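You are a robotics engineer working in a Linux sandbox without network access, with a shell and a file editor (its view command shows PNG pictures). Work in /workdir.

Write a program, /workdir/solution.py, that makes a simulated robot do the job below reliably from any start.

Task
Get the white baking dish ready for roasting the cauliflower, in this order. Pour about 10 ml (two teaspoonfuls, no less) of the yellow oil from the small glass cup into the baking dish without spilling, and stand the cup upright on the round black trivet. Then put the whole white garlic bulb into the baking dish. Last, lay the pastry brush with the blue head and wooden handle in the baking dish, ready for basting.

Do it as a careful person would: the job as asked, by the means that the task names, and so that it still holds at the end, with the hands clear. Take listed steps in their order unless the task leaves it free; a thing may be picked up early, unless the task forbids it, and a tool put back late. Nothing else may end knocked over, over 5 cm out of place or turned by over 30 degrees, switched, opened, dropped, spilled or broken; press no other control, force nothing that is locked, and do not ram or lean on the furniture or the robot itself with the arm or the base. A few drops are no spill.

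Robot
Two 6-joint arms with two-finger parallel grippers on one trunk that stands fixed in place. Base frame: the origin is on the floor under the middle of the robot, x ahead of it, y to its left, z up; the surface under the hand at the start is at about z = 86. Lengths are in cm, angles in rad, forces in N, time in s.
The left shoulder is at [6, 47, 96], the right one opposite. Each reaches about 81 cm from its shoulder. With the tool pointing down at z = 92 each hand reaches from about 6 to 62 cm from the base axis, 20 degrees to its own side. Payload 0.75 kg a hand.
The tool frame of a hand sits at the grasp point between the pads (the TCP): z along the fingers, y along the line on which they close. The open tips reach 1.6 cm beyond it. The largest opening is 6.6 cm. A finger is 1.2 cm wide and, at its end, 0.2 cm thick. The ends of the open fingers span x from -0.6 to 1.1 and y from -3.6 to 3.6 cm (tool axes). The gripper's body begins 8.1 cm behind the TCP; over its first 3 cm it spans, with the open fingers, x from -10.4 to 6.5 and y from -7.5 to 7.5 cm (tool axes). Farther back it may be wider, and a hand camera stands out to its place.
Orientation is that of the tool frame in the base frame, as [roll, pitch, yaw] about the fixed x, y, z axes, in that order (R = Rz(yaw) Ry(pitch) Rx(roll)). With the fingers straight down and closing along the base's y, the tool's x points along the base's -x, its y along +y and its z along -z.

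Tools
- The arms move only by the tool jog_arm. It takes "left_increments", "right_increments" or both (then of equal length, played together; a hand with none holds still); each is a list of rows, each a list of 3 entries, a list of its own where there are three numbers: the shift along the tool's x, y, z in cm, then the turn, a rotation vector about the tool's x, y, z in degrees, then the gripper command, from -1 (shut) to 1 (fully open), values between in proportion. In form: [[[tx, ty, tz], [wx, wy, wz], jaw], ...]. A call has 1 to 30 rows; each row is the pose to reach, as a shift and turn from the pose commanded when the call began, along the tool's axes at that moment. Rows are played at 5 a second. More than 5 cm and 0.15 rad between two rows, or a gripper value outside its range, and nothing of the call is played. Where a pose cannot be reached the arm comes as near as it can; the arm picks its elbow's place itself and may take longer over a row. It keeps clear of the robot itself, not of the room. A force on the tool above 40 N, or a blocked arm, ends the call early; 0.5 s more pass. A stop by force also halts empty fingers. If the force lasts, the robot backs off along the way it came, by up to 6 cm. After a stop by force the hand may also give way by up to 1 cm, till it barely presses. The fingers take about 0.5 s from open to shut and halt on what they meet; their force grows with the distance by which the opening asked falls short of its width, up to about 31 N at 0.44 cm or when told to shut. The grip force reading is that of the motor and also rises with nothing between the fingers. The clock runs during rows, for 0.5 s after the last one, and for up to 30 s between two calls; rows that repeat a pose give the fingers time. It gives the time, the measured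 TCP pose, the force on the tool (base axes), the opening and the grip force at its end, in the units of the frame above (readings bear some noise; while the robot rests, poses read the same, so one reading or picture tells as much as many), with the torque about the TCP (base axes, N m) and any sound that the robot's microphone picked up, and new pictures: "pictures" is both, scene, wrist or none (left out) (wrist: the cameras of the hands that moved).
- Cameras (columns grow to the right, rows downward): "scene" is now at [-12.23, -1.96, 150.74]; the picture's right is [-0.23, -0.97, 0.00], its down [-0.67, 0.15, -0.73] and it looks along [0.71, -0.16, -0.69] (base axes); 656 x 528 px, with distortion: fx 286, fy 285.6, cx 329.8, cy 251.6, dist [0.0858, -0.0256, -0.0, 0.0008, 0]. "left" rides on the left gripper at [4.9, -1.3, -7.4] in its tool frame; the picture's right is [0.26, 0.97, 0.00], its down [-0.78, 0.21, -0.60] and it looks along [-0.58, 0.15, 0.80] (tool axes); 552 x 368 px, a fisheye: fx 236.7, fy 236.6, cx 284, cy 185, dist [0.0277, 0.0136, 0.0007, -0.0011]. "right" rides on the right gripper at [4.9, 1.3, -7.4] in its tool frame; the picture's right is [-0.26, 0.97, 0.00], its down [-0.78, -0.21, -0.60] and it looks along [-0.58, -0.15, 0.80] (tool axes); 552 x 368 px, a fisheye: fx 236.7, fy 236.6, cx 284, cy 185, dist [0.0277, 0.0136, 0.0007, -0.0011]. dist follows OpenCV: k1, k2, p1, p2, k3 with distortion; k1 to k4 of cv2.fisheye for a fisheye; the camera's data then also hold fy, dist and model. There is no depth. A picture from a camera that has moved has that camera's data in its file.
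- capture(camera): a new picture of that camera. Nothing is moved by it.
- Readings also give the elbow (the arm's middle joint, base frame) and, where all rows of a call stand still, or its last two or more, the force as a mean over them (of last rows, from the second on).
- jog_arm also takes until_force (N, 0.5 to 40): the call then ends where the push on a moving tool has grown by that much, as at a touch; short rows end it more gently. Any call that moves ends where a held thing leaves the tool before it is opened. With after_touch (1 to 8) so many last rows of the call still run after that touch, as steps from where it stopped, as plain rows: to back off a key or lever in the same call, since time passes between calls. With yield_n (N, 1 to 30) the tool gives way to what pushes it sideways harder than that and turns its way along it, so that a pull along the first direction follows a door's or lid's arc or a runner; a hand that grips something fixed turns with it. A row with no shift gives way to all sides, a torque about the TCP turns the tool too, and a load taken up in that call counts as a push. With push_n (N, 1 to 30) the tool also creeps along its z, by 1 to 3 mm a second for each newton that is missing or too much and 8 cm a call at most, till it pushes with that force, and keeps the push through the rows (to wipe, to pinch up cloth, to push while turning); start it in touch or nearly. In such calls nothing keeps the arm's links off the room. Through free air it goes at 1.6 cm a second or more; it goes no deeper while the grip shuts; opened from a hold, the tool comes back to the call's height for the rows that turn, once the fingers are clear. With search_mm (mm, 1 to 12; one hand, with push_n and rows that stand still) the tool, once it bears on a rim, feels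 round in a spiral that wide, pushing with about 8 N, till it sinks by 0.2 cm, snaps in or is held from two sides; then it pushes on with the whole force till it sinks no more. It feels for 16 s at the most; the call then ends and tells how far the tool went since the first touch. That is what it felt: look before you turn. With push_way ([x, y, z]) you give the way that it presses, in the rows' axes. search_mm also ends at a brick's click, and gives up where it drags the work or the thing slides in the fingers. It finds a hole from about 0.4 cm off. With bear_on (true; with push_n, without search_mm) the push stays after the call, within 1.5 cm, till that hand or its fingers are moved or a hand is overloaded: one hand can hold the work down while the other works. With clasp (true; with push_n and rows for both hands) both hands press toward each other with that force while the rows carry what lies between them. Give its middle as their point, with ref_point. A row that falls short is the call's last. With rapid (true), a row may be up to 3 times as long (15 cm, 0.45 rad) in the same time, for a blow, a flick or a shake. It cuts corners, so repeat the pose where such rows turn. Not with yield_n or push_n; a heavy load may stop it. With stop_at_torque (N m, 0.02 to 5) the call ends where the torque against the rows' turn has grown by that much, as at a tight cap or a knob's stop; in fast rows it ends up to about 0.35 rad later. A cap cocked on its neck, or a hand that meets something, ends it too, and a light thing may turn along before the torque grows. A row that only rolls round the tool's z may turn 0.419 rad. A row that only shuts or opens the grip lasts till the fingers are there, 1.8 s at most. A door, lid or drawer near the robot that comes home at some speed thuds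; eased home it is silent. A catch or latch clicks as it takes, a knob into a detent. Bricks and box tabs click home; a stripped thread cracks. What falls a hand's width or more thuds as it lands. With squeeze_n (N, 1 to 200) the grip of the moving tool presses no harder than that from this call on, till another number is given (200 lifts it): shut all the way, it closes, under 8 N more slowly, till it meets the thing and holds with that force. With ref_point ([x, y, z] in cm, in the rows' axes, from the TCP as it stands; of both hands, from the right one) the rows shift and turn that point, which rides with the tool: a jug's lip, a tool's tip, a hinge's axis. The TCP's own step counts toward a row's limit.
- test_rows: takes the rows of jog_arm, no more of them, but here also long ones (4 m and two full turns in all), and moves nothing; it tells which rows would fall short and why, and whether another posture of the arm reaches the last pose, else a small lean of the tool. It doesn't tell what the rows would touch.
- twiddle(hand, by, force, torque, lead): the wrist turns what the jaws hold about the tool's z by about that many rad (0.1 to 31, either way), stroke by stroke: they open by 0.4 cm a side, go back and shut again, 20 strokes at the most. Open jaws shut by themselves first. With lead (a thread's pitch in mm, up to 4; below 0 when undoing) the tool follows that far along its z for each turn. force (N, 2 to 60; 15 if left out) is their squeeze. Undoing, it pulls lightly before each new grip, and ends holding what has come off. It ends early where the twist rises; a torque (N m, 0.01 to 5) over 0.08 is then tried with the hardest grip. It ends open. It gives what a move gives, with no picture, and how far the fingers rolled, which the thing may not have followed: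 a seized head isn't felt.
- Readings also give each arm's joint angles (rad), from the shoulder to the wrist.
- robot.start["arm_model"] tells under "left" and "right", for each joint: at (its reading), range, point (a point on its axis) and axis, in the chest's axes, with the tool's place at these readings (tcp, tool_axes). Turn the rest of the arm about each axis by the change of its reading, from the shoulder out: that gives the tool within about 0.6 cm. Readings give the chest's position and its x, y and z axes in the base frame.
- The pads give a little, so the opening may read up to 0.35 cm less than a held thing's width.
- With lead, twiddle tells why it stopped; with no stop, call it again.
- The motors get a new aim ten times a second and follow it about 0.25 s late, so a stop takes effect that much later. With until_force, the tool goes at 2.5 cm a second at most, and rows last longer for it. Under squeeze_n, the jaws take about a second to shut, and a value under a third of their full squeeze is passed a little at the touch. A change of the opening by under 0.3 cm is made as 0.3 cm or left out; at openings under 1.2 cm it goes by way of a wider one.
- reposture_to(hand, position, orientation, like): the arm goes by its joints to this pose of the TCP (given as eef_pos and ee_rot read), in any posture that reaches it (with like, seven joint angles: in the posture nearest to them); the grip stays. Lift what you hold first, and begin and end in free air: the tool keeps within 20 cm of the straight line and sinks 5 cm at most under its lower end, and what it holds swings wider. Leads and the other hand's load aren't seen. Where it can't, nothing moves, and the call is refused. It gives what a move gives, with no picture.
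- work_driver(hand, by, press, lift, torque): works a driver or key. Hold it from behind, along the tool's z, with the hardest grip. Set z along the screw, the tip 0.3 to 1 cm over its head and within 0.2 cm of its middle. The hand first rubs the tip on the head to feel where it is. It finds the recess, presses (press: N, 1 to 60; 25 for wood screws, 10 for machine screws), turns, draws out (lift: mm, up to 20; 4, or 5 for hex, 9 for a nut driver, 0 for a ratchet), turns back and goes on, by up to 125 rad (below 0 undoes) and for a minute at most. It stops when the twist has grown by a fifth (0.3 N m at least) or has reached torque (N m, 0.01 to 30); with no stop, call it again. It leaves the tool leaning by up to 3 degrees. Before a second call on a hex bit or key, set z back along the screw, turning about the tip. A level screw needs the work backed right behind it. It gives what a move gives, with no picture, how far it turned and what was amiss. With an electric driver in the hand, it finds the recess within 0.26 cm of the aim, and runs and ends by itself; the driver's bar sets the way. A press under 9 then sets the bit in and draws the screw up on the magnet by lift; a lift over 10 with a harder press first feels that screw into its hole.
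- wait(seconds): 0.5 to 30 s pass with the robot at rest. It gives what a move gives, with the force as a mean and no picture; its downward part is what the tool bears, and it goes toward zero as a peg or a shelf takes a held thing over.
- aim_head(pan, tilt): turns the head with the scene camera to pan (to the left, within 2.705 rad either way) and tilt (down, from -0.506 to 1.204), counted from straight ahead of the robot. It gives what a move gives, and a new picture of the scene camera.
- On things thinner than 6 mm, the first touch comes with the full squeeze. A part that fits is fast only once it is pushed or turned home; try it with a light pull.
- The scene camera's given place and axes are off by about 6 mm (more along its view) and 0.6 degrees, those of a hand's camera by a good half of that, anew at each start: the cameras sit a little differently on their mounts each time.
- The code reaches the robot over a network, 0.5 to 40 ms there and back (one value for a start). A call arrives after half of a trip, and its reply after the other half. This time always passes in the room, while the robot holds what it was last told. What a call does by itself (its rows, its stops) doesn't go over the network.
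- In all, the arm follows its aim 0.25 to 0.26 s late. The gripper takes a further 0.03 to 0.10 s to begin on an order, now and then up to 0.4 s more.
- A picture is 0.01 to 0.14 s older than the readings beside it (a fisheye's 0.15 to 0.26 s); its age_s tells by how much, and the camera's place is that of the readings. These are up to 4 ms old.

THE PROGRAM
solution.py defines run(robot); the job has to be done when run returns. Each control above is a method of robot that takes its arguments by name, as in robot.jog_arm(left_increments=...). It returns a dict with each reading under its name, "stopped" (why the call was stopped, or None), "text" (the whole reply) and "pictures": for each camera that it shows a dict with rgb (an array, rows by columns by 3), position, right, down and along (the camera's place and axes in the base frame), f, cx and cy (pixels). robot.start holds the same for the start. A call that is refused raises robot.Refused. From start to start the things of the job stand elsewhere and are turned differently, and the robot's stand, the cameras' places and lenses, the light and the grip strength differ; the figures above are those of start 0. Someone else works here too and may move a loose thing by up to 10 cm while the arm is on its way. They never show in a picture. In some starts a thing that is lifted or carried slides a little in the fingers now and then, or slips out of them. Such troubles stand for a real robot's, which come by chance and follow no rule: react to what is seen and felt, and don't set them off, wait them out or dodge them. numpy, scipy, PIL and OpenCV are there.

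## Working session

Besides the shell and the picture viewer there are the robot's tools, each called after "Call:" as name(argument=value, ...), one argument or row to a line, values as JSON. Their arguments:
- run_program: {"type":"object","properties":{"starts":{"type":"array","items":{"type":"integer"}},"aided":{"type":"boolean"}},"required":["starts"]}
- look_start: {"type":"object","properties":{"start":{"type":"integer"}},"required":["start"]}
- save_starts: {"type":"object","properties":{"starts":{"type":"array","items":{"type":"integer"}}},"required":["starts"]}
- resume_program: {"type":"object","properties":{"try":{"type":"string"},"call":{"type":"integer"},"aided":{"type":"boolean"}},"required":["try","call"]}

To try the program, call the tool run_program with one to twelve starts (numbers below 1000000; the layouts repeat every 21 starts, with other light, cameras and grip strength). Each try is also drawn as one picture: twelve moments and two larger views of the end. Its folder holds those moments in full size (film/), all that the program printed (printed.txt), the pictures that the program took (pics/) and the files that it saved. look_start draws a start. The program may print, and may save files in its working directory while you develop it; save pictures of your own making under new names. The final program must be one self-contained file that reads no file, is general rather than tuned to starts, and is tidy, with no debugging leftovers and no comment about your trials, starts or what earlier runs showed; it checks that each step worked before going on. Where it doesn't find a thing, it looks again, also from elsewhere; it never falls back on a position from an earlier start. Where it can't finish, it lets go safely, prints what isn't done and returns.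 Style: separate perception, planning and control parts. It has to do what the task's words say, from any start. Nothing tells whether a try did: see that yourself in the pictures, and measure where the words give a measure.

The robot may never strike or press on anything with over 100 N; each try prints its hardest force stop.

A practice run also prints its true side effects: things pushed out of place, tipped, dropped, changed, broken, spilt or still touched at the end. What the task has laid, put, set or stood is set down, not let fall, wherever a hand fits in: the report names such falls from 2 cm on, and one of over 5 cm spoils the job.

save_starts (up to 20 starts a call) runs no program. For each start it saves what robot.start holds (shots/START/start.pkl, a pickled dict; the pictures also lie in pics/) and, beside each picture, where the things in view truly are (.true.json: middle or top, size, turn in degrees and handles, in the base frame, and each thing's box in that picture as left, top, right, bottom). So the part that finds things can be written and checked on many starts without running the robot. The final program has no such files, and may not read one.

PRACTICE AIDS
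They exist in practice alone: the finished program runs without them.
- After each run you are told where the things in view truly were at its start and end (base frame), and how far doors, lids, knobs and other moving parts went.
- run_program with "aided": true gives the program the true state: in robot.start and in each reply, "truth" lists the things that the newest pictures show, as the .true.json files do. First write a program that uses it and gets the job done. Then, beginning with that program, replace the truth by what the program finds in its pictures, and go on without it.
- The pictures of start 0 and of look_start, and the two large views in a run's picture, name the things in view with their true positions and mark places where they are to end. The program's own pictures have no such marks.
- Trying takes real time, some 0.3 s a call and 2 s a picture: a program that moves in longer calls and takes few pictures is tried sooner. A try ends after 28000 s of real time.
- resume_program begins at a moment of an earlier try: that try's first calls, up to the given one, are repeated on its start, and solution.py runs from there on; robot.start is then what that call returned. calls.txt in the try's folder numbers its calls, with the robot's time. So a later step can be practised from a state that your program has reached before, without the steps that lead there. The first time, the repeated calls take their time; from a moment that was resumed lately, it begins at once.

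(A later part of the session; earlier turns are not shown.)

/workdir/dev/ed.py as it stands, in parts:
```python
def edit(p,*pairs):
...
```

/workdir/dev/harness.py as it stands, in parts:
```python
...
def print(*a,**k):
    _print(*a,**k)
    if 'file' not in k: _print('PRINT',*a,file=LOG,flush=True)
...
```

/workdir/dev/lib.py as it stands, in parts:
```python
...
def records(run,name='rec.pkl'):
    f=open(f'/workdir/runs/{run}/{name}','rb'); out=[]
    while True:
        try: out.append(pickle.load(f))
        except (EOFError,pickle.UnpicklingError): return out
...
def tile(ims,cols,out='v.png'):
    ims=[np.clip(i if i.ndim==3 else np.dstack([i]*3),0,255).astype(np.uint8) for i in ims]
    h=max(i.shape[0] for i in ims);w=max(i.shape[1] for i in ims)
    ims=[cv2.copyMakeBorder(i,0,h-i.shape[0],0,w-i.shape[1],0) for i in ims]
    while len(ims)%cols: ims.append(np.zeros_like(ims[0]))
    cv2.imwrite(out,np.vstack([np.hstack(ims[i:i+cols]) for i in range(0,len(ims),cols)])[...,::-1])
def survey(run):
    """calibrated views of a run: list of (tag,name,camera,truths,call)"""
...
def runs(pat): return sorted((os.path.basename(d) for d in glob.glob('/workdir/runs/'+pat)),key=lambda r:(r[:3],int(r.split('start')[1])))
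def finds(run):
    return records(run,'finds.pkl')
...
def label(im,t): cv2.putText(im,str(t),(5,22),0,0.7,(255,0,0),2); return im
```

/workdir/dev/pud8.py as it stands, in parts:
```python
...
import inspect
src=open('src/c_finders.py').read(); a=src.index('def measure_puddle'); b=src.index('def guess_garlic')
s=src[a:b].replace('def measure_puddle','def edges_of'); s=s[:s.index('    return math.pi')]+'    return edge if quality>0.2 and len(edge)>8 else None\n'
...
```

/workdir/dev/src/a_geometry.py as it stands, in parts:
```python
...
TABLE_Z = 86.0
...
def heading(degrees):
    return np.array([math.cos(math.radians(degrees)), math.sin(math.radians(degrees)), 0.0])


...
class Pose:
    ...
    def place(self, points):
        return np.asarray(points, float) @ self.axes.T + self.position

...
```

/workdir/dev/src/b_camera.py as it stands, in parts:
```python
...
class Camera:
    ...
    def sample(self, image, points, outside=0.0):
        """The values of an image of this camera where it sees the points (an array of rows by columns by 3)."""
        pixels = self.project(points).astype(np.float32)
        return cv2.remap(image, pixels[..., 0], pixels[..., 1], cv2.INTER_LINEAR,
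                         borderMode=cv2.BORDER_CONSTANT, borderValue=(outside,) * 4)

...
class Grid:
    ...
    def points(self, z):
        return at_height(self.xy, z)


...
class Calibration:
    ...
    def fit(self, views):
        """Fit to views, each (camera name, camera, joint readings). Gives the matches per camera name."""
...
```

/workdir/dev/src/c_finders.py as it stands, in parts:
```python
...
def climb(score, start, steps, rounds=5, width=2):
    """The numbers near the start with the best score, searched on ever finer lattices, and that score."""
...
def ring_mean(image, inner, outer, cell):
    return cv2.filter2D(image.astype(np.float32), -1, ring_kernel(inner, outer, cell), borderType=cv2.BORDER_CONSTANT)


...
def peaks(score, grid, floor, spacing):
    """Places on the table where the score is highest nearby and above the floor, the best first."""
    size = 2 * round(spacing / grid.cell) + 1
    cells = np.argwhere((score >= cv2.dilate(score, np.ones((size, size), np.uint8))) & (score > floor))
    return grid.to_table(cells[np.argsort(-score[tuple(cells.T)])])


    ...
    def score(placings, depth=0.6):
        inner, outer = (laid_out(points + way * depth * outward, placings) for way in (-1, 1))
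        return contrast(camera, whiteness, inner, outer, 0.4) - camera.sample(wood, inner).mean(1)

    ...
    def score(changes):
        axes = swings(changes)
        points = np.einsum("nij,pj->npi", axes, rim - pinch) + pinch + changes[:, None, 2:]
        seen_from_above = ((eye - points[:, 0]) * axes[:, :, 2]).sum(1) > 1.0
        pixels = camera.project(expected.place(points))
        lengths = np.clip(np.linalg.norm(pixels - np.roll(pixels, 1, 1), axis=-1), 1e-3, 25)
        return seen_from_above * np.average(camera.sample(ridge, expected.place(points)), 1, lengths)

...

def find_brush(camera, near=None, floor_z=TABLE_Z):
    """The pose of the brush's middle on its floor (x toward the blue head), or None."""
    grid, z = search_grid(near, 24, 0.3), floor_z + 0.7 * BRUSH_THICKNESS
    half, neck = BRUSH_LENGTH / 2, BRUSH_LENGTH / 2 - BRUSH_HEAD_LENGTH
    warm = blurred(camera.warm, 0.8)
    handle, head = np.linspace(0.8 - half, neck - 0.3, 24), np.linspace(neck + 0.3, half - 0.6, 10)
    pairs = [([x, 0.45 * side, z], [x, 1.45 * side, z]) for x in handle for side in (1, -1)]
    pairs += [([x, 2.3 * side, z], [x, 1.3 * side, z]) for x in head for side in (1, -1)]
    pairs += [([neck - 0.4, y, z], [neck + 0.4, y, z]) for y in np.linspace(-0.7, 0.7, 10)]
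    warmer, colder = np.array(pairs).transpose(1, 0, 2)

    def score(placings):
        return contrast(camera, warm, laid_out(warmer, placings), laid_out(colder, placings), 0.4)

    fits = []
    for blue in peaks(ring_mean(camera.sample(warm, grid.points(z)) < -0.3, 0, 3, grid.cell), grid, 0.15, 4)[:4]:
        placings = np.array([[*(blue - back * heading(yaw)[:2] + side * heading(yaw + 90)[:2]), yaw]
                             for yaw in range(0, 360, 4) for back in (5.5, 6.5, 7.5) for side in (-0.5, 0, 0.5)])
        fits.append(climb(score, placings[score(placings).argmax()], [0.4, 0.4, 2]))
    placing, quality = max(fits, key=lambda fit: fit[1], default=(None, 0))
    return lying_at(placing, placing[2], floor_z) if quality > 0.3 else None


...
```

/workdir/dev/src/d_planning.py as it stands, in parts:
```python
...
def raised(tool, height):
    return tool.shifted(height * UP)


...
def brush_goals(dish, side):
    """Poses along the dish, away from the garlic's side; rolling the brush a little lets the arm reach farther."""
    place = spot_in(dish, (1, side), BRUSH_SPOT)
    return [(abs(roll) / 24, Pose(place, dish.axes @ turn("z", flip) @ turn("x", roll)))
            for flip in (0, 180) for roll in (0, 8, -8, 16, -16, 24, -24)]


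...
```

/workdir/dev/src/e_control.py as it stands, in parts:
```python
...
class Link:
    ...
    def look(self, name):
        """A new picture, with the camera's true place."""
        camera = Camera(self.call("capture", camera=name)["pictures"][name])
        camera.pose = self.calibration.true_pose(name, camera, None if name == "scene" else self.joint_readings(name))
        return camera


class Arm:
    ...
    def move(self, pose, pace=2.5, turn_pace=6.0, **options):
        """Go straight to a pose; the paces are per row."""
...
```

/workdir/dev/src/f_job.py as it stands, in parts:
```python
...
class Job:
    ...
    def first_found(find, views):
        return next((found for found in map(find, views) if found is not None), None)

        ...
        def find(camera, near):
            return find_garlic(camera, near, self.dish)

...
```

```bash
cd /workdir/dev; cat src/f_job.py; cat harness.py; cat mk.py
```

```text
# ======================================================================================
# The job
# ======================================================================================

OIL_AIM, OIL_ENOUGH = 11.3, 10.9  # ml; 10 and a margin for the error of the measure
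OIL_RUNNING = 6.0  # ml; a puddle of this size leaves no doubt that the oil runs
SLOWEST_FLOW, FASTEST_FLOW = 0.6, 2.0  # ml for each further degree of tilt
PUDDLE_WEIGHTS = {"left": 1.0, "scene": 0.87, "right": 0.83}  # the poorer a camera's view, the less it counts
FIRST_TILT, LAST_TILT = 25.0, 90.0
ATTEMPTS = 5
HEAD_PANS, HEAD_TILT = (-0.1, -0.55, 0.35), 0.8
PARKING = {"right": (28, -20, 112), "left": (28, -5, 112)}
OUTLOOKS = {
    "left": [(34, 25, 109), (40, 25, 101, 0, 50), (40, 30, 101, 0, -50), (46, 40, 104, -15),
             (46, 35, 102, 25, 0, 20), (38, 30, 102, 10, 0, -20)],
    "right": [(35, 10, 110), (42, 15, 102, 0, 50), (42, 8, 102, 0, -50), (46, 25, 106, -15), (54, 28, 101, 5),
              (60, 22, 100, 28, 0, -20), (57, 15, 100, 25, 0, 20), (56, 12, 100, 10)]}


class Job:
    def __init__(self, robot):
        self.link = Link(robot)
        self.right, self.left = Arm(self.link, "right"), Arm(self.link, "left")
        self.pan = self.dish = self.trivet = None
        self.corners = list(product((1, -1), repeat=2))  # where in the dish the oil may go; only one once it is chosen
        self.oil, self.tilt = 0.0, FIRST_TILT  # poured so far, and how far the cup has been tipped for it
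        self.garlic_lifted = self.brush_lifted = False
        self.garlic_side = None  # the sign of its y in the dish's frame

    # ---- looking

    def park(self, arm):
        pose = outlook(arm.kinematics, *PARKING[arm.hand])
        if arm.pose.gap(pose)[0] > 3:
            arm.swing_to(pose)

    def scene(self, pan=HEAD_PANS[0]):
        if pan != self.pan:
            self.link.call("aim_head", pan=pan, tilt=HEAD_TILT)
            self.pan = pan
        return self.link.look("scene")

    def head_views(self):
        return (self.scene(pan) for pan in HEAD_PANS)

    def all_views(self, arm):
        """Pictures from ever other places: a free arm gets out of the head's way, and then looks too."""
        self.park(arm)
        yield from self.head_views()
        for numbers in OUTLOOKS[arm.hand]:
            arm.swing_to(outlook(arm.kinematics, *numbers))
            yield self.link.look(arm.hand)

    def views_past(self, arm):
        """Pictures of the head, for which a hand that holds something rises out of the way if need be."""
        yield self.scene()
        arm.move(raised(arm.pose, 12), pace=2.0)
        yield from self.head_views()

    def close_views(self, arm, poses):
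        for pose in poses:
            if arm.kinematics.posture(pose) is not None:
                arm.swing_to(pose)
                yield self.link.look(arm.hand)

    @staticmethod
    def first_found(find, views):
        return next((found for found in map(find, views) if found is not None), None)

    def seek(self, what, find, views):
        found = self.first_found(find, views)
        if found is None:
            raise Setback(f"{what} is nowhere to be seen")
        return found

    def seek_closely(self, what, guess, reach, closer, find):
        """Look with the right hand's camera at the places within reach that a picture from afar suggests."""
        arm = self.right

        def confirm(place):
            views = self.close_views(arm, [closer(arm.kinematics, place)])
            return self.first_found(lambda camera: find(camera, place), views)

        def follow_up(camera):
            places = [place for place in guess(camera, self.dish) if apart(place, arm.kinematics.shoulder) < reach]
            return self.first_found(confirm, places[:3])

        return self.seek(what, follow_up, self.all_views(arm))

    def calibrate(self):
        self.park(self.right)
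        self.park(self.left)
        views = [("scene", self.scene(), None)]
        for arm in (self.left, self.right):
            for numbers in OUTLOOKS[arm.hand]:
                arm.swing_to(outlook(arm.kinematics, *numbers))
                views.append((arm.hand, self.link.look(arm.hand), self.link.joint_readings(arm.hand)))
            self.park(arm)
        if min(self.link.calibration.fit(views).values()) < 40:
            raise Setback("the cameras' pictures do not agree")

    def locate_dish(self, views):
        """Find the dish anew, without swapping its ends. Tells whether it has been moved."""
        known, self.dish = self.dish, self.seek("the baking dish", find_dish, views)
        if known is None:
            return True
        swing = wrapped(bearing(self.dish.axes[:, 0]) - bearing(known.axes[:, 0]), 180)
        self.dish = Pose(self.dish.position, turn("z", swing) @ known.axes)
        return apart(self.dish.position, known.position) > 1.0 or abs(swing) > 5

    # ---- taking and carrying

    def close_in(self, arm, what, find, thing, tool, stages):
        """Bring the tool to its grip by stages, each a shift from it, and after each see where the thing is by then.

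        Gives the small change of the thing's pose that the tool has followed.
        """
        moved = Pose(np.zeros(3), np.eye(3))
        for index, shift in enumerate(stages):
            arm.settle((moved @ tool).shifted(shift), 0.3 if index else 1.0, pace=1.2 if index else 2.5)
            seen = find(self.link.look(arm.hand), thing.position)
            if seen is None or apart(seen.position, thing.position) > 2.5:
                raise Setback(f"{what} is no longer where it was")
            moved = seen @ thing.inverse()
        arm.settle(moved @ tool, 0.3, tries=1, pace=0.7)
        return moved

    def bring_over_dish(self, arm, arrive):
        """Carry the held thing there by arrive() and give its result; start over if the dish is moved meanwhile."""
        start, doubtful = arm.pose, True
        for _ in range(ATTEMPTS):
            result = arrive()
            if not doubtful or not dish_has_moved(self.scene(), self.dish):
                return result
            self.park(self.left if arm is self.right else self.right)
            arm.move(start, pace=2.0)
            doubtful = self.locate_dish(self.head_views())
        raise Setback("the dish does not stay in its place")

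    def lay_in_dish(self, arm, goals_for, jaw):
        """Lift what the hand has taken, and set it down at the best of its goals."""
        held = arm.hold.held
        arm.move(raised(arm.hold.origin, LIFT), pace=1.2)

        def arrive():
            goal = cheapest(goals_for(held), setting_down(arm.kinematics, arm.joints, held), "the dish")
            arm.settle(raised(goal, LIFT) @ held.inverse(), 0.5, pace=2.0)
            return goal

        tool = self.bring_over_dish(arm, arrive) @ held.inverse()
        arm.move(raised(tool, 1.5), pace=1.2)
        arm.move(raised(tool, 0.1), pace=0.6)
        arm.release(jaw)
        arm.move(raised(arm.pose, LIFT + 1), pace=1.2)

    # ---- the oil

    def take_cup(self):
        arm = self.right
        arm.jaw = HALF_OPEN
        self.locate_dish(self.all_views(arm))
        self.trivet = self.seek("the trivet", find_trivet, self.all_views(arm))
        rim = self.seek_closely("the oil cup", guess_cup_places, CUP_REACH, cup_outlook, find_cup)
        tool, cup = plan_pinch(arm.kinematics, rim.position)
        back = before_pinch(tool).position - tool.position
        moved = self.close_in(arm, "the cup", find_cup, rim, tool, [back, 0.45 * back])
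        arm.take(moved @ cup, (0.08, 1.6), 200)
        arm.move(raised(before_pinch(moved @ tool), LIFT - 3), pace=1.0)

    def look_at_held_cup(self):
        """Measure how the cup hangs in the fingers, and give that pose."""
        arm = self.right
        rim = find_held_cup(self.link.look("right"), arm.pose @ arm.hold.held)
        if rim is not None:
            arm.hold.held = arm.pose.inverse() @ rim
        return arm.hold.held

    def carry_cup(self, plan):
        """Go to the tool pose that plan(held) gives with its result; plan anew there, as the cup may have slid."""
        for _ in range(2):
            hover, result = plan(self.look_at_held_cup())
            self.right.settle(hover, 0.5, pace=2.0)
        return result

    def poured(self, pour):
        """The oil in the dish (ml). A hand or a reflection can hide some of it, so the largest measure counts."""
        cup = self.right.pose @ self.right.hold.held
        measures = {name: measure_puddle(self.link.look(name), pour.spot, cup) for name in PUDDLE_WEIGHTS}
        volumes = [volume * PUDDLE_WEIGHTS[name] for name, volume in measures.items() if volume is not None]
        if not volumes:
            raise Setback("the dish's floor is hidden")
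        return max(volumes)

    def check_oil(self, pour):
        """Look at the puddle with the cup raised; if most of it is missing from two places, believe that."""
        seen = self.poured(pour)
        if seen < self.oil / 2:
            self.left.swing_to(plan_watch(self.left.kinematics, pour, self.right.hold.held, avoid=self.left.pose))
            seen = max(seen, self.poured(pour))
        if seen < self.oil / 2:
            self.oil = seen

    def pour_oil(self):
        arm = self.right
        self.take_cup()

        def plan(held):
            way = plan_pour(self.link.kinematics, arm.joints, held, self.dish, self.corners)
            return way.hover(held), way

        def arrive():
            way = self.carry_cup(plan)
            self.left.swing_to(plan_watch(self.left.kinematics, way, arm.hold.held))
            return way

        pour = self.bring_over_dish(arm, arrive)
        self.corners = [pour.corner]
        while self.oil < OIL_ENOUGH:
            if self.tilt >= LAST_TILT:
                raise Setback(f"the cup gave only {self.oil:.0f} ml")
            self.tip_cup(pour)
            self.check_oil(pour)
        print(f"Poured about {self.oil:.1f} ml.")
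        self.park(self.left)

    def tip_cup(self, pour):
        """Lower the cup into the dish, tip it on step by step till there is enough oil, and raise it again."""
        arm, held = self.right, self.look_at_held_cup()
        arm.move(pour.tool(held, FIRST_TILT - 8, DISH_RIM_Z + 0.8), turn_pace=4.0)
        arm.move(pour.tool(held, FIRST_TILT), pace=1.0)
        while self.oil < OIL_ENOUGH and self.tilt < LAST_TILT:
            step = np.clip((OIL_AIM - self.oil) / FASTEST_FLOW, 0.9, 3.0)
            self.tilt += step
            arm.move(pour.tool(held, self.tilt), turn_pace=2.0, hold=12)
            at_least = self.oil + step * SLOWEST_FLOW if self.oil > OIL_RUNNING else 0.0
            self.oil = max(at_least, self.poured(pour))
        arm.move(pour.tool(held, FIRST_TILT), turn_pace=4.0)
        arm.move(pour.tool(held, FIRST_TILT - 8, DISH_RIM_Z + 0.8), pace=1.0)
        arm.move(pour.hover(held), turn_pace=4.0)

    def cup_is_on_trivet(self):
        arm = self.right
        self.trivet = self.seek("the trivet", find_trivet, self.all_views(arm))
        poses = [raised(closer(arm.kinematics, self.trivet), 2) for closer in (cup_outlook, top_outlook)]
        rim = self.first_found(lambda camera: find_cup(camera, self.trivet, TRIVET_TOP_Z), self.close_views(arm, poses))
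        return rim is not None and apart(rim.position, self.trivet) < TRIVET_RADIUS - 3

    def stand_cup(self):
        arm = self.right
        if not arm.hold:
            if self.cup_is_on_trivet():
                return
            self.take_cup()
        obstacles = [dish_obstacle(self.dish)]
        obstacles += [round_obstacle(place, GARLIC_RADIUS, TABLE_Z + GARLIC_HEIGHT)
                      for place in guess_garlic_places(self.scene(), self.dish)]

        def plan(held):
            goals = any_heading(arm.kinematics, held, self.trivet + CUP_RIM_HEIGHT * UP, PINCH_BEARING)
            best = cheapest(goals, setting_down(arm.kinematics, arm.joints, held, obstacles), "the trivet")
            return raised(best, LIFT) @ held.inverse(), best @ held.inverse()

        for _ in range(ATTEMPTS):
            tool = self.carry_cup(plan)
            known, self.trivet = self.trivet, self.seek("the trivet", find_trivet, self.views_past(arm))
            if apart(known, self.trivet) < 2.0:
                break
        arm.move(raised(tool, 1.2), pace=1.2)
        arm.move(raised(tool, -0.15), pace=0.5)
        arm.release(HALF_OPEN)
        arm.move(before_pinch(arm.pose), pace=1.0)
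        arm.move(raised(arm.pose, 6))
        if not self.cup_is_on_trivet():
            raise Setback("the cup does not stand on the trivet")

    # ---- the garlic and the brush

    def garlic_is_in_dish(self):
        self.locate_dish(self.all_views(self.right))
        place = self.first_found(lambda camera: find_garlic_in_dish(camera, self.dish), self.head_views())
        if place is not None:
            self.garlic_side = math.copysign(1, self.dish.inverse().place(place)[1])
        return place is not None

    def put_garlic(self):
        arm = self.right
        arm.jaw = OPEN
        if self.garlic_lifted and self.garlic_is_in_dish():
            return
        self.locate_dish(self.all_views(arm))

        def find(camera, near):
            return find_garlic(camera, near, self.dish)

        def goals_for(held):
            return garlic_goals(arm.kinematics, held, self.dish, self.corners[0])

        garlic = self.seek_closely("the garlic", guess_garlic_places, GARLIC_REACH, top_outlook, find)
        obstacles = [dish_obstacle(self.dish), round_obstacle(self.trivet, TRIVET_RADIUS, TRIVET_TOP_Z),
                     round_obstacle(self.trivet, CUP_RADIUS, TRIVET_TOP_Z + CUP_HEIGHT)]
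        tool = plan_grip(arm.kinematics, garlic, garlic_grips(arm.kinematics, garlic), goals_for,
                         obstacles, "the garlic")
        moved = self.close_in(arm, "the garlic", find, garlic, tool, [6 * UP, 3.5 * UP])
        arm.take(moved @ garlic, (4.0, 6.3), 20)
        self.garlic_lifted = True
        self.lay_in_dish(arm, goals_for, OPEN)
        if not self.garlic_is_in_dish():
            raise Setback("the garlic is not in the dish")

    def brush_is_in_dish(self):
        self.locate_dish(self.all_views(self.left))
        return self.first_found(lambda camera: find_brush_in_dish(camera, self.dish), self.head_views()) is not None

    def lay_brush(self):
        arm = self.left
        arm.jaw = HALF_OPEN
        if self.brush_lifted and self.brush_is_in_dish():
            return
        self.locate_dish(self.all_views(arm))

        def goals_for(_):
            return brush_goals(self.dish, self.garlic_side)

        brush = self.seek("the brush", find_brush, self.all_views(arm))
        tool = plan_grip(arm.kinematics, brush, brush_grips(arm.kinematics, brush), goals_for,
                         [dish_obstacle(self.dish)], "the brush")
        arm.swing_to(raised(tool, 12))
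        moved = self.close_in(arm, "the brush", find_brush, brush, tool, [6 * UP, 2.5 * UP])
        arm.take(moved @ brush, (0.7, 3.0), 200)
        self.brush_lifted = True
        self.lay_in_dish(arm, goals_for, -0.1)
        if not self.brush_is_in_dish():
            raise Setback("the brush is not in the dish")

    # ---- setbacks

    def let_go(self, arm):
        """Put back what the hand holds, open it and lift it clear."""
        if arm.hold:
            origin = arm.hold.origin
            above, upright = raised(origin, LIFT), levelled(arm.pose, arm.hold.held)
            arm.move(raised(upright, above.position[2] - upright.position[2]), pace=1.2, turn_pace=4.0)
            arm.move(above, pace=2.0)
            arm.move(origin, pace=0.8)
        if arm.jaw == SHUT:
            arm.release(OPEN if arm.opening > 2.5 else HALF_OPEN)
        if arm.pose.position[2] < TABLE_Z + 12:
            arm.move(raised(arm.pose, TABLE_Z + 13 - arm.pose.position[2]), pace=1.2)

    def clear_hands(self):
        for arm in (self.left, self.right):
            self.let_go(arm)
            self.park(arm)

    def persist(self, step):
        """Try a step till it works, each time after a setback with the hands cleared. Tells whether it did."""
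        for attempt in range(ATTEMPTS):
            try:
                if attempt:
                    self.clear_hands()
                step()
                return True
            except Setback as setback:
                print(f"Setback: {setback}.")
        return False


def run(robot):
    job = Job(robot)
    steps = {"calibrate the cameras": job.calibrate,
             "pour the oil into the dish": job.pour_oil,
             "stand the cup on the trivet": job.stand_cup,
             "put the garlic into the dish": job.put_garlic,
             "lay the brush in the dish": job.lay_brush}
    for index, step in enumerate(steps.values()):
        if not job.persist(step):
            job.persist(job.clear_hands)
            print("Not done: " + "; ".join(list(steps)[index:]) + ".")
            return
    print("Done.")

# ---- development harness (not part of the final program)
import pickle, time, sys
LOG=open('log.txt','w')
np.set_printoptions(precision=2,suppress=True,linewidth=220)
def say(*a): print(*a,file=LOG,flush=True)
TRUTH={}
class Recorder:
    def __init__(s,robot):
        s._r=robot; s.start=robot.start; s.Refused=robot.Refused; s.f=open('rec.pkl','wb'); s.n=0; s.tag=''; s.last=robot.start
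        s.put('start',{},robot.start)
    def put(s,name,kw,rep):
        f=sys._getframe(2); st=[]
        while f: st.append(f.f_code.co_name); f=f.f_back
        tag='cal' if 'calibrate' in st else s.tag or '/'.join(x for x in st[::-1] if x in vars(Job) and x not in ('persist','scene'))
        TRUTH.update({t['name']:t for t in rep.get('truth',[])})
        pickle.dump((s.n,name,tag,{k:v for k,v in kw.items() if 'increments' not in k},rep),s.f); s.f.flush()
    def __getattr__(s,name):
        def f(**kw):
            rep=getattr(s._r,name)(**kw); s.n+=1; s.last=rep; s.put(name,kw,rep)
            if rep.get('stopped'): say('STOPPED',s.n,rep['stopped'])
            if 'sound' in rep.get('text','').lower() or 'thud' in rep.get('text','').lower(): say('SOUND',s.n,[l for l in rep['text'].split('\n') if 'sound' in l.lower() or 'thud' in l.lower()])
            return rep
        return f
def truth(rep,name):
    for t in rep.get('truth',[]):
        if t['name']==name: return t
MOVES=open('moves.pkl','wb')
_follow=Arm.follow
def follow(s,path,*a,**kw):
    b=s.joints; r=_follow(s,path,*a,**kw); g=s.kinematics.forward(path[-1]); p=s.pose; L=s.link.readings; h=s.hand
    say(f"#{s.link.robot.n} t{L['time_s']} {h[0]}",g.position.round(1),'err',(p.position-g.position).round(1),np.degrees(rotation_vector(p.axes@g.axes.T)).round(),'q',s.joints[2:].round(1),'w',s.opening,r or '')
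    pickle.dump((h,b,s.joints,path[-1],s.link.joint_readings(h)-s.command,s.sense,s.jaw),MOVES); MOVES.flush()
    return r
Arm.follow=follow
def show(v):
    if isinstance(v,Pose): return f"{v.position} yaw {bearing(v.axes[:,0]):.0f} tilt {math.degrees(math.acos(np.clip(v.axes[2,2],-1,1))):.1f}"
    if isinstance(v,(tuple,list)): return '('+', '.join(show(x) for x in v[:3])+')'
    return f'{v:.2f}' if isinstance(v,float) else str(v)
FINDS=open('finds.pkl','wb'); QUAL=[]
_climb=climb
def climb(*a,**k):
    r=_climb(*a,**k); QUAL.append(r[1]); return r
def logged(name,thing):
    if name not in globals(): return
    f=globals()[name]
    def g(*a,**k):
        QUAL.clear(); t0=time.time(); r=f(*a,**k); t=TRUTH.get(thing)
        cams=a[0] if isinstance(a[0],list) else [a[0]]
        say('   ',name,'w' if cams[0].fisheye else 's',show(r),f'q{max(QUAL,default=0):.2f} {time.time()-t0:.1f}s','| true',t and (t['centre'],t.get('yaw'),t.get('tilt')),'cup '+show(a[2]) if name=='measure_puddle' else '')
        pickle.dump((name,REC.n,[c.pose.position for c in cams],[c.pose.axes for c in cams],[(x.position,x.axes) if isinstance(x,Pose) else x for x in a[1:]],(r.position,r.axes) if isinstance(r,Pose) else r),FINDS); FINDS.flush()
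        return r
    globals()[name]=g
for _n,_t in dict(find_dish='baking dish',find_trivet='trivet',find_cup='glass oil cup',find_held_cup='glass oil cup',measure_puddle='glass oil cup',find_garlic='garlic bulb',find_brush='pastry brush',find_garlic_in_dish='garlic bulb',find_brush_in_dish='pastry brush',dish_has_moved='baking dish').items(): logged(_n,_t)
_take=Arm.take
def take(s,*a):
    try: _take(s,*a)
    finally: say('    take',s.opening,s.link.readings[s.hand+'_grip_force'])
Arm.take=take
_fit=Calibration.fit
def fit(s,v):
    t=time.time(); r=_fit(s,v); say('cal',r,round(time.time()-t),np.degrees(s.values[:6]),np.degrees(s.values[12:18])); np.save('cal.npy',s.values); return r
Calibration.fit=fit
_print=print
def print(*a,**k):
    _print(*a,**k)
    if 'file' not in k: _print('PRINT',*a,file=LOG,flush=True)
_run=run
def run(robot):
    global REC
    REC=Recorder(robot); (globals().get('experiment') or _run)(REC)
import sys,glob
src=''.join(open(f).read() for f in sorted(glob.glob('/workdir/dev/src/*.py')))
if len(sys.argv)>1: src+=open('/workdir/dev/harness.py').read()+''.join(open('/workdir/dev/'+f).read() for f in sys.argv[1:])
open('/workdir/solution.py','w').write(src)
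```

```bash
cd /workdir/runs; ls 037_start1005; cat 037_start1005/printed.txt | head -60; grep -n -B6 -A6 STOPPED 037_start1001/log.txt | cut -c1-260
```

```text
cal.npy
calls.txt
film
film.png
finds.pkl
log.txt
moves.pkl
pics
printed.txt
rec.pkl
solution.py
Poured about 11.4 ml.
Setback: the brush is no longer where it was.
Setback: the brush is no longer where it was.
Setback: the brush is no longer where it was.
Setback: the brush is no longer where it was.
Setback: the brush is no longer where it was.
Not done: lay the brush in the dish.
22-#38 t75.0 r [ 68.6 -30.4  99. ] err [-0.2 -0.2 -0.1] [-0.  0.  0.] q [ 0.9 -0.   0.9 -0. ] w 3.78 
23-    find_cup w [ 80.06 -27.72  90.27] yaw 0 tilt 0.0 q0.45 0.1s | true None 
24-#40 t77.8 r [ 75.8 -26.6  94.6] err [-0.2  0.6  0. ] [0. 0. 0.] q [ 0.8  0.2  0.6 -0.5] w 3.78 
25-    find_cup w [ 79.92 -27.67  90.27] yaw 0 tilt 0.0 q0.66 0.2s | true None 
26-#42 t79.8 r [ 76.8 -26.   92. ] err [0.  0.4 0.1] [0. 0. 0.] q [ 0.7  0.2  0.6 -0.5] w 3.78 
27-#43 t81.2 r [ 76.9 -26.   92. ] err [0.2 0.2 0.3] [ 0. -0. -0.] q [ 0.7  0.2  0.6 -0.5] w 3.78 
28:STOPPED 44 stopped in row 4 (right hand): the force on the tool passed its limit at 40 N (the readings are from after the stop); the commanded pose is now the measured one
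29-#44 t82.6 r [ 76.9 -26.   92. ] err [ 0.2 -0.2  0.8] [ 0. -1. -0.] q [ 0.7  0.2  0.5 -0.5] w 3.78 stopped in row 4 (right hand): the force on the tool passed its limit at 40 N (the readings are from after the stop); the commanded pose is now the measured on
30-#45 t83.9 r [ 76.9 -26.   92. ] err [-0.  -0.1  0.3] [ 0. -0. -0.] q [ 0.7  0.2  0.6 -0.5] w 3.78 
31-    find_cup w [ 79.92 -27.7   90.31] yaw 0 tilt 0.0 q0.66 0.2s | true None 
32-#47 t86.1 r [ 77.8 -25.6  89.8] err [-0.2  0.2  0.4] [-0. -0.  0.] q [ 0.6  0.2  0.6 -0.5] w 3.78 
33-#48 t87.4 r [ 77.8 -25.6  89.8] err [-0.2  0.3  0.2] [-0. -0.  0.] q [ 0.6  0.2  0.6 -0.5] w 3.78 
34-    take 0.55 28.9
```

```bash
cd /workdir/dev; cat > t1.py <<'E'
from lib import *
R=records('037_start1001')
for n,name,tag,kw,rep in R[36:52]:
    print(n,name,rep.get('right_contact_force'),rep.get('right_eef_pos'),rep.get('right_joint angles'))
E
python t1.py; grep -n -A40 "PRINT Poured" ../runs/037_start1005/log.txt | tail -5; grep -n "find_brush" ../runs/037_start1005/log.txt | cut -c1-200; cat marg.py
```

```text
36 capture None None None
37 capture None None None
38 jog_arm [-23.9, -6.6, -2.7] [67.79, -31.18, 98.41] [0.26, 0.658, 0.0, 0.941, -0.038, 0.977, -0.016]
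39 capture None None None
40 jog_arm [-27.4, -6.5, -0.6] [75.09, -26.22, 93.9] [0.264, 0.895, 0.0, 0.787, 0.183, 0.6, -0.504]
41 capture None None None
42 jog_arm [-30.1, -7.5, 1.4] [76.33, -25.93, 91.31] [0.264, 0.993, 0.0, 0.684, 0.182, 0.604, -0.501]
43 jog_arm [11.2, 2.5, -5.7] [76.47, -26.09, 91.56] [0.262, 0.991, 0.0, 0.686, 0.176, 0.595, -0.497]
44 jog_arm [15.1, 3.5, 2.0] [76.49, -26.31, 92.03] [0.258, 0.977, 0.0, 0.702, 0.178, 0.581, -0.506]
45 jog_arm [-0.2, 0.3, 0.7] [76.25, -26.27, 91.66] [0.258, 0.977, 0.0, 0.709, 0.183, 0.592, -0.506]
46 capture None None None
47 jog_arm [-15.8, -3.7, 2.0] [77.08, -25.6, 89.5] [0.267, 1.065, 0.0, 0.606, 0.164, 0.606, -0.485]
48 jog_arm [-32.9, -7.4, 1.7] [77.13, -25.58, 89.32] [0.267, 1.073, 0.0, 0.597, 0.168, 0.607, -0.49]
49 jog_arm [-33.9, -7.0, 0.5] [77.13, -25.65, 89.32] [0.265, 1.077, 0.0, 0.585, 0.171, 0.621, -0.497]
50 jog_arm [2.6, 1.3, -9.1] [74.71, -27.04, 99.11] [0.255, 0.846, 0.0, 0.705, 0.147, 0.731, -0.461]
51 capture None None None
128-#147 t243.3 l [50.  29.  99.9] err [0.1 0.1 0.3] [-0. -1. -0.] q [ 1.5  0.5  1.2 -1.3] w 3.81 
129-#148 t245.3 l [50.  29.  93.9] err [ 0.1 -0.   0.2] [ 0. -0.  0.] q [ 1.7  0.6  1.  -1.4] w 3.81 
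130-    find_brush w None q0.00 0.0s | true None 
131-PRINT Setback: the brush is no longer where it was.
132-#150 t247.6 l [50.1 29.  99. ] err [-0.1  0.2 -0.1] [1. 0. 0.] q [ 1.6  0.5  1.1 -1.3] w 3.81 
127:    find_brush s [50.39 27.42 86.  ] yaw 103 tilt 0.0 q0.51 0.1s | true None 
130:    find_brush w None q0.00 0.0s | true None 
135:    find_brush s [50.39 27.4  86.  ] yaw 103 tilt 0.0 q0.51 0.1s | true None 
138:    find_brush w None q0.00 0.0s | true None 
143:    find_brush s [50.39 27.4  86.  ] yaw 103 tilt 0.0 q0.51 0.1s | true None 
146:    find_brush w None q0.00 0.0s | true None 
151:    find_brush s [50.39 27.4  86.  ] yaw 103 tilt 0.0 q0.51 0.1s | true None 
154:    find_brush w None q0.00 0.0s | true None 
159:    find_brush s [50.39 27.4  86.  ] yaw 103 tilt 0.0 q0.51 0.1s | true None 
162:    find_brush w None q0.00 0.0s | true None 
"""margins of the finders on stored runs, from their own arguments"""
from lib import *
import lib
from collections import defaultdict
Q=[];P=[];R=defaultdict(list)
_c,_p,_s=climb,peaks,scatter
def climb(*a,**k): r=_c(*a,**k); Q.append(r[1]); return r
def scatter(*a,**k): r=_s(*a,**k); Q.append(r[1]); return r
def peaks(score,*a): P.append(score.max()); return _p(score,*a)
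lib.climb,lib.peaks,lib.scatter=climb,peaks,scatter
for pat in sys.argv[1:]:
  for r in runs(pat):
    S={v[4]:v for v in survey(r)}; key=r[:3]+'_'+r[9:]; first=True
    for name,n,_,_,args,res in finds(r):
        if name in('measure_puddle','find_brush_in_dish','dish_has_moved'): continue
        args=[Pose(*a) if isinstance(a,tuple) else a for a in args]; c=S[n][2]; Q.clear(); P.clear()
        f=getattr(lib,name)(c,*args); k=name+('_w' if c.fisheye else '_s')+(str(len(args)) if name in('find_cup','find_brush') else '')
        R[k].append((f is not None,max(Q,default=0) if Q else P[0] if P else 0,key,n))
        if name=='find_cup' and len(args)==1: R['cup ring'].append((f is not None,P[0],key,n))
        if name=='find_dish':
            R['dish fullness'].append((f is not None,P[0] if P else 0,key,n))
            if first and f is not None:
                first=False; F=finds(r); cup=next(x[5][0] for x in F if x[0]=='find_cup' and x[5] is not None)
                G=[p for p in guess_cup_places(c,f) if apart(p,(6,-47))<81]; i=[j for j,p in enumerate(G) if apart(p,cup)<5]; R['cup guess'].append((i==[0],P[-1],key,n))
                ga=next((x[5][0] for x in F if x[0]=='find_garlic' and x[5] is not None),None)
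                if ga is not None:
                    G=[p for p in guess_garlic_places(c,f) if apart(p,(6,-47))<68]; i=[j for j,p in enumerate(G) if apart(p,ga)<4]; R['garlic guess'].append((i==[0],P[-1],key,n))
for k,v in sorted(R.items()):
    ok=sorted(x[1:] for x in v if x[0]); print(k,len(v),'med %.2f'%ok[len(ok)//2][0],'low',[f'{q:.2f} {a}#{n}' for q,a,n in ok[:3]],'MISS',[f'{q:.2f} {a}#{n}' for o,q,a,n in v if not o][:6])
```

```bash
cd /workdir/dev; cat > t2.py <<'E'
from lib import *
run='037_start1005'
S={n:(c,cam) for tag,c,cam,T,n in survey(run)}
ims=[]
for name,n,_,_,a,r in finds(run):
    if name=='find_brush' and n in S:
        c,cam=S[n]; print(n,c,a,r if r is None else r[0])
        im=cam.rgb.copy()
        ims.append(label(np.ascontiguousarray(im.astype(np.uint8)),n))
tile(ims[:4],2)
E
python t2.py
```

```text
146 scene [] [50.39 27.42 86.  ]
149 left [array([50.39, 27.42, 86.  ])] None
153 scene [] [50.39 27.4  86.  ]
156 left [array([50.39, 27.4 , 86.  ])] None
160 scene [] [50.39 27.4  86.  ]
163 left [array([50.39, 27.4 , 86.  ])] None
167 scene [] [50.39 27.4  86.  ]
170 left [array([50.39, 27.4 , 86.  ])] None
174 scene [] [50.39 27.4  86.  ]
177 left [array([50.39, 27.4 , 86.  ])] None
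```

View /workdir/dev/v.png

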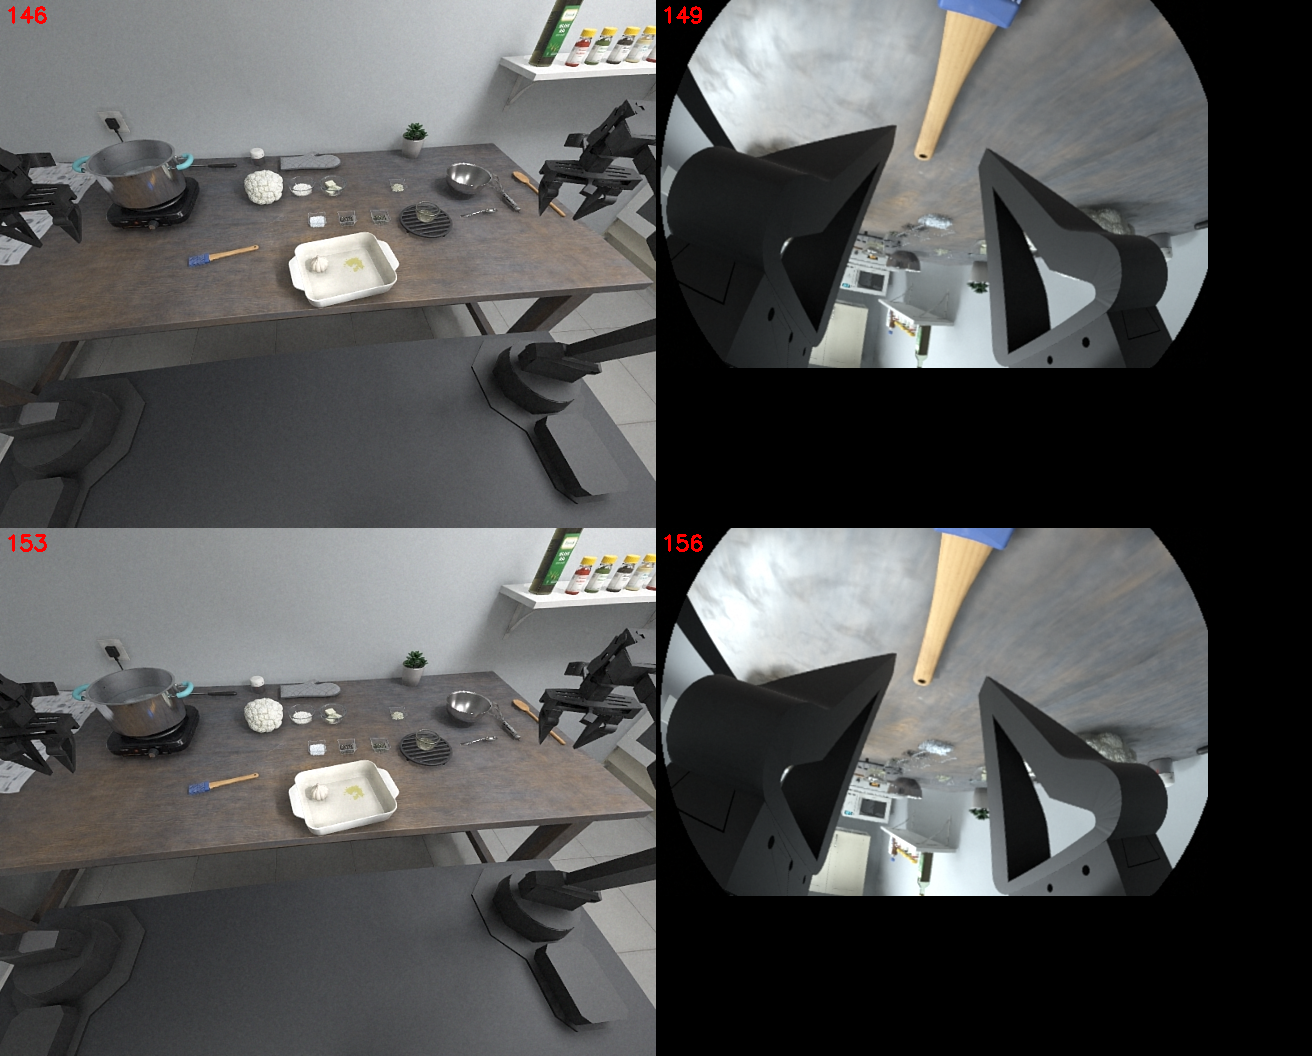

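```bash
cd /workdir/dev; cp -r src src_037; cat > t3.py <<'E'
from ed import edit
edit('c_finders.py',
('''def find_brush(camera, near=None, floor_z=TABLE_Z):
    """The pose of the brush's middle on its floor (x toward the blue head), or None."""
''','''def find_brush(camera, near=None, floor_z=TABLE_Z, expected=None):
    """The pose of the brush's middle on its floor (x toward the blue head), or None.

    The search starts from blue patches, and from where the head is expected, which may be outside the picture.
    """
'''),
('''    warmer, colder = np.array(pairs)''','''    pairs += [([0.4 - half, y, z], [-0.4 - half, y, z]) for y in np.linspace(-0.45, 0.45, 6)]
    warmer, colder = np.array(pairs)'''),
(('''    fits = []
    for blue in peaks(''','''    placing, quality = max(fits, key=lambda fit: fit[1], default'''),
'''    heads = list(peaks(ring_mean(camera.sample(warm, grid.points(z)) < -0.3, 0, 3, grid.cell), grid, 0.15, 4)[:4])
    if expected is not None:
        heads.append(expected.place([(neck + half) / 2, 0, 0])[:2])
    fits = []
    for blue in heads:
        placings = np.array([[*(blue - back * heading(yaw)[:2] + side * heading(yaw + 90)[:2]), yaw]
                             for yaw in range(0, 360, 4) for back in range(4, 11) for side in (-0.5, 0, 0.5)])
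        fits.append(climb(score, placings[score(placings).argmax()], [0.4, 0.4, 2]))
'''))
E
cat ed.py; python t3.py; sed -n '/^def find_brush(/,/^def find_brush_in_dish/p' src/c_finders.py
```

```text
def edit(p,*pairs):
    p='/workdir/dev/src/'+p; s=open(p).read()
    for a,b in pairs:
        if isinstance(a,tuple):
            i=s.index(a[0]); j=s.index(a[1],i) if a[1] else len(s); s=s[:i]+b+s[j:]
        else:
            assert s.count(a)==1,(p,a,s.count(a)); s=s.replace(a,b)
    open(p,'w').write(s)
def find_brush(camera, near=None, floor_z=TABLE_Z, expected=None):
    """The pose of the brush's middle on its floor (x toward the blue head), or None.

    The search starts from blue patches, and from where the head is expected, which may be outside the picture.
    """
    grid, z = search_grid(near, 24, 0.3), floor_z + 0.7 * BRUSH_THICKNESS
    half, neck = BRUSH_LENGTH / 2, BRUSH_LENGTH / 2 - BRUSH_HEAD_LENGTH
    warm = blurred(camera.warm, 0.8)
    handle, head = np.linspace(0.8 - half, neck - 0.3, 24), np.linspace(neck + 0.3, half - 0.6, 10)
    pairs = [([x, 0.45 * side, z], [x, 1.45 * side, z]) for x in handle for side in (1, -1)]
    pairs += [([x, 2.3 * side, z], [x, 1.3 * side, z]) for x in head for side in (1, -1)]
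    pairs += [([neck - 0.4, y, z], [neck + 0.4, y, z]) for y in np.linspace(-0.7, 0.7, 10)]
    pairs += [([0.4 - half, y, z], [-0.4 - half, y, z]) for y in np.linspace(-0.45, 0.45, 6)]
    warmer, colder = np.array(pairs).transpose(1, 0, 2)

    def score(placings):
        return contrast(camera, warm, laid_out(warmer, placings), laid_out(colder, placings), 0.4)

    heads = list(peaks(ring_mean(camera.sample(warm, grid.points(z)) < -0.3, 0, 3, grid.cell), grid, 0.15, 4)[:4])
    if expected is not None:
        heads.append(expected.place([(neck + half) / 2, 0, 0])[:2])
    fits = []
    for blue in heads:
        placings = np.array([[*(blue - back * heading(yaw)[:2] + side * heading(yaw + 90)[:2]), yaw]
                             for yaw in range(0, 360, 4) for back in range(4, 11) for side in (-0.5, 0, 0.5)])
        fits.append(climb(score, placings[score(placings).argmax()], [0.4, 0.4, 2]))
    placing, quality = max(fits, key=lambda fit: fit[1], default=(None, 0))
    return lying_at(placing, placing[2], floor_z) if quality > 0.3 else None


def find_brush_in_dish(camera, dish):
```

```bash
cd /workdir/dev; cat > t3.py <<'E'
from ed import edit
edit('f_job.py',
('''    def close_views(self, arm, poses):''','''    def rising_views(self, arm):
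        """Pictures of a hand's camera from where it is, and then from higher up."""
        yield self.link.look(arm.hand)
        arm.move(raised(arm.pose, 6), pace=1.2)
        yield self.link.look(arm.hand)

    def close_views(self, arm, poses):'''),
('''            seen = find(self.link.look(arm.hand), thing.position)
''','''            seen = self.first_found(lambda camera: find(camera, thing.position), self.rising_views(arm))
'''),
('''        def goals_for(_):
            return brush_goals(self.dish, self.garlic_side)
''','''        def find(camera, near):
            return find_brush(camera, near, expected=brush)

        def goals_for(_):
            return brush_goals(self.dish, self.garlic_side)
'''),
('''"the brush", find_brush, brush, tool,''','''"the brush", find, brush, tool,'''))
E
python t3.py; cat > t4.py <<'E'
"""wrist brush finder, with the expected pose, on stored runs"""
from lib import *
import lib
from multiprocessing import Pool
Q=[];_c=climb
def climb(*a,**k): r=_c(*a,**k); Q.append(r[1]); return r
lib.climb=climb
def one(r):
    S={v[4]:v for v in survey(r)}; out=[]; exp=None
    for name,n,_,_,args,res in finds(r):
        if name!='find_brush': continue
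        c=S[n][2]; Q.clear()
        if not c.fisheye:
            if len(args): f=lib.find_brush(c,*args); out.append((r,n,'dish',max(Q,default=0),None if f is None or res is None else f.position-res[0],res is not None,f is not None)); continue
            f=lib.find_brush(c); exp=f; out.append((r,n,'s',max(Q,default=0),None if f is None or res is None else f.position-res[0],res is not None,f is not None))
        else:
            f=lib.find_brush(c,args[0],expected=exp)
            out.append((r,n,'w',max(Q,default=0),None if f is None else f.position-(res[0] if res is not None else exp.position),res is not None,f is not None))
    return out
if __name__=='__main__':
    with Pool(4) as p: A=sum(p.map(one,sum((runs(x) for x in sys.argv[1:]),[])),[])
    for k in('s','dish','w'):
        B=[a for a in A if a[2]==k]; q=np.array([a[3] for a in B if a[6]]); print(k,len(B),'q',np.percentile(q,[0,5,50]))
        for a in B:
            if a[5]!=a[6] or not a[6] or np.linalg.norm(a[4])>0.5: print('  ',a)
E
nproc; time python t4.py '030_*' '036_*' '037_*'
```

```text
2
s 47 q [0.48 0.5  0.62]
dish 38 q [0.61 0.65 0.7 ]
w 87 q [0.54 0.63 0.72]
   ('030_start68', 161, 'w', 0.18287350237369537, None, False, False)
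   ('036_start86', 146, 'w', 0.1864180564880371, None, False, False)
   ('037_start1005', 149, 'w', 0.6575589179992676, array([0.34, 0.06, 0.  ]), False, True)
   ('037_start1005', 156, 'w', 0.6355668902397156, array([0.37, 0.12, 0.  ]), False, True)
   ('037_start1005', 163, 'w', 0.6565757989883423, array([0.4 , 0.04, 0.  ]), False, True)
   ('037_start1005', 170, 'w', 0.652180016040802, array([ 0.39, -0.06,  0.  ]), False, True)
   ('037_start1005', 177, 'w', 0.6539181470870972, array([ 0.36, -0.02,  0.  ]), False, True)
   ('037_start1012', 154, 'w', 0.1745847761631012, None, False, False)
real	0m22.867s
user	0m36.226s
sys	0m6.146s
```

```bash
cd /workdir/dev; python mk.py x_none.py; python -c "
import ast;ast.parse(open('/workdir/solution.py').read())"
```

```text
(no output)
```

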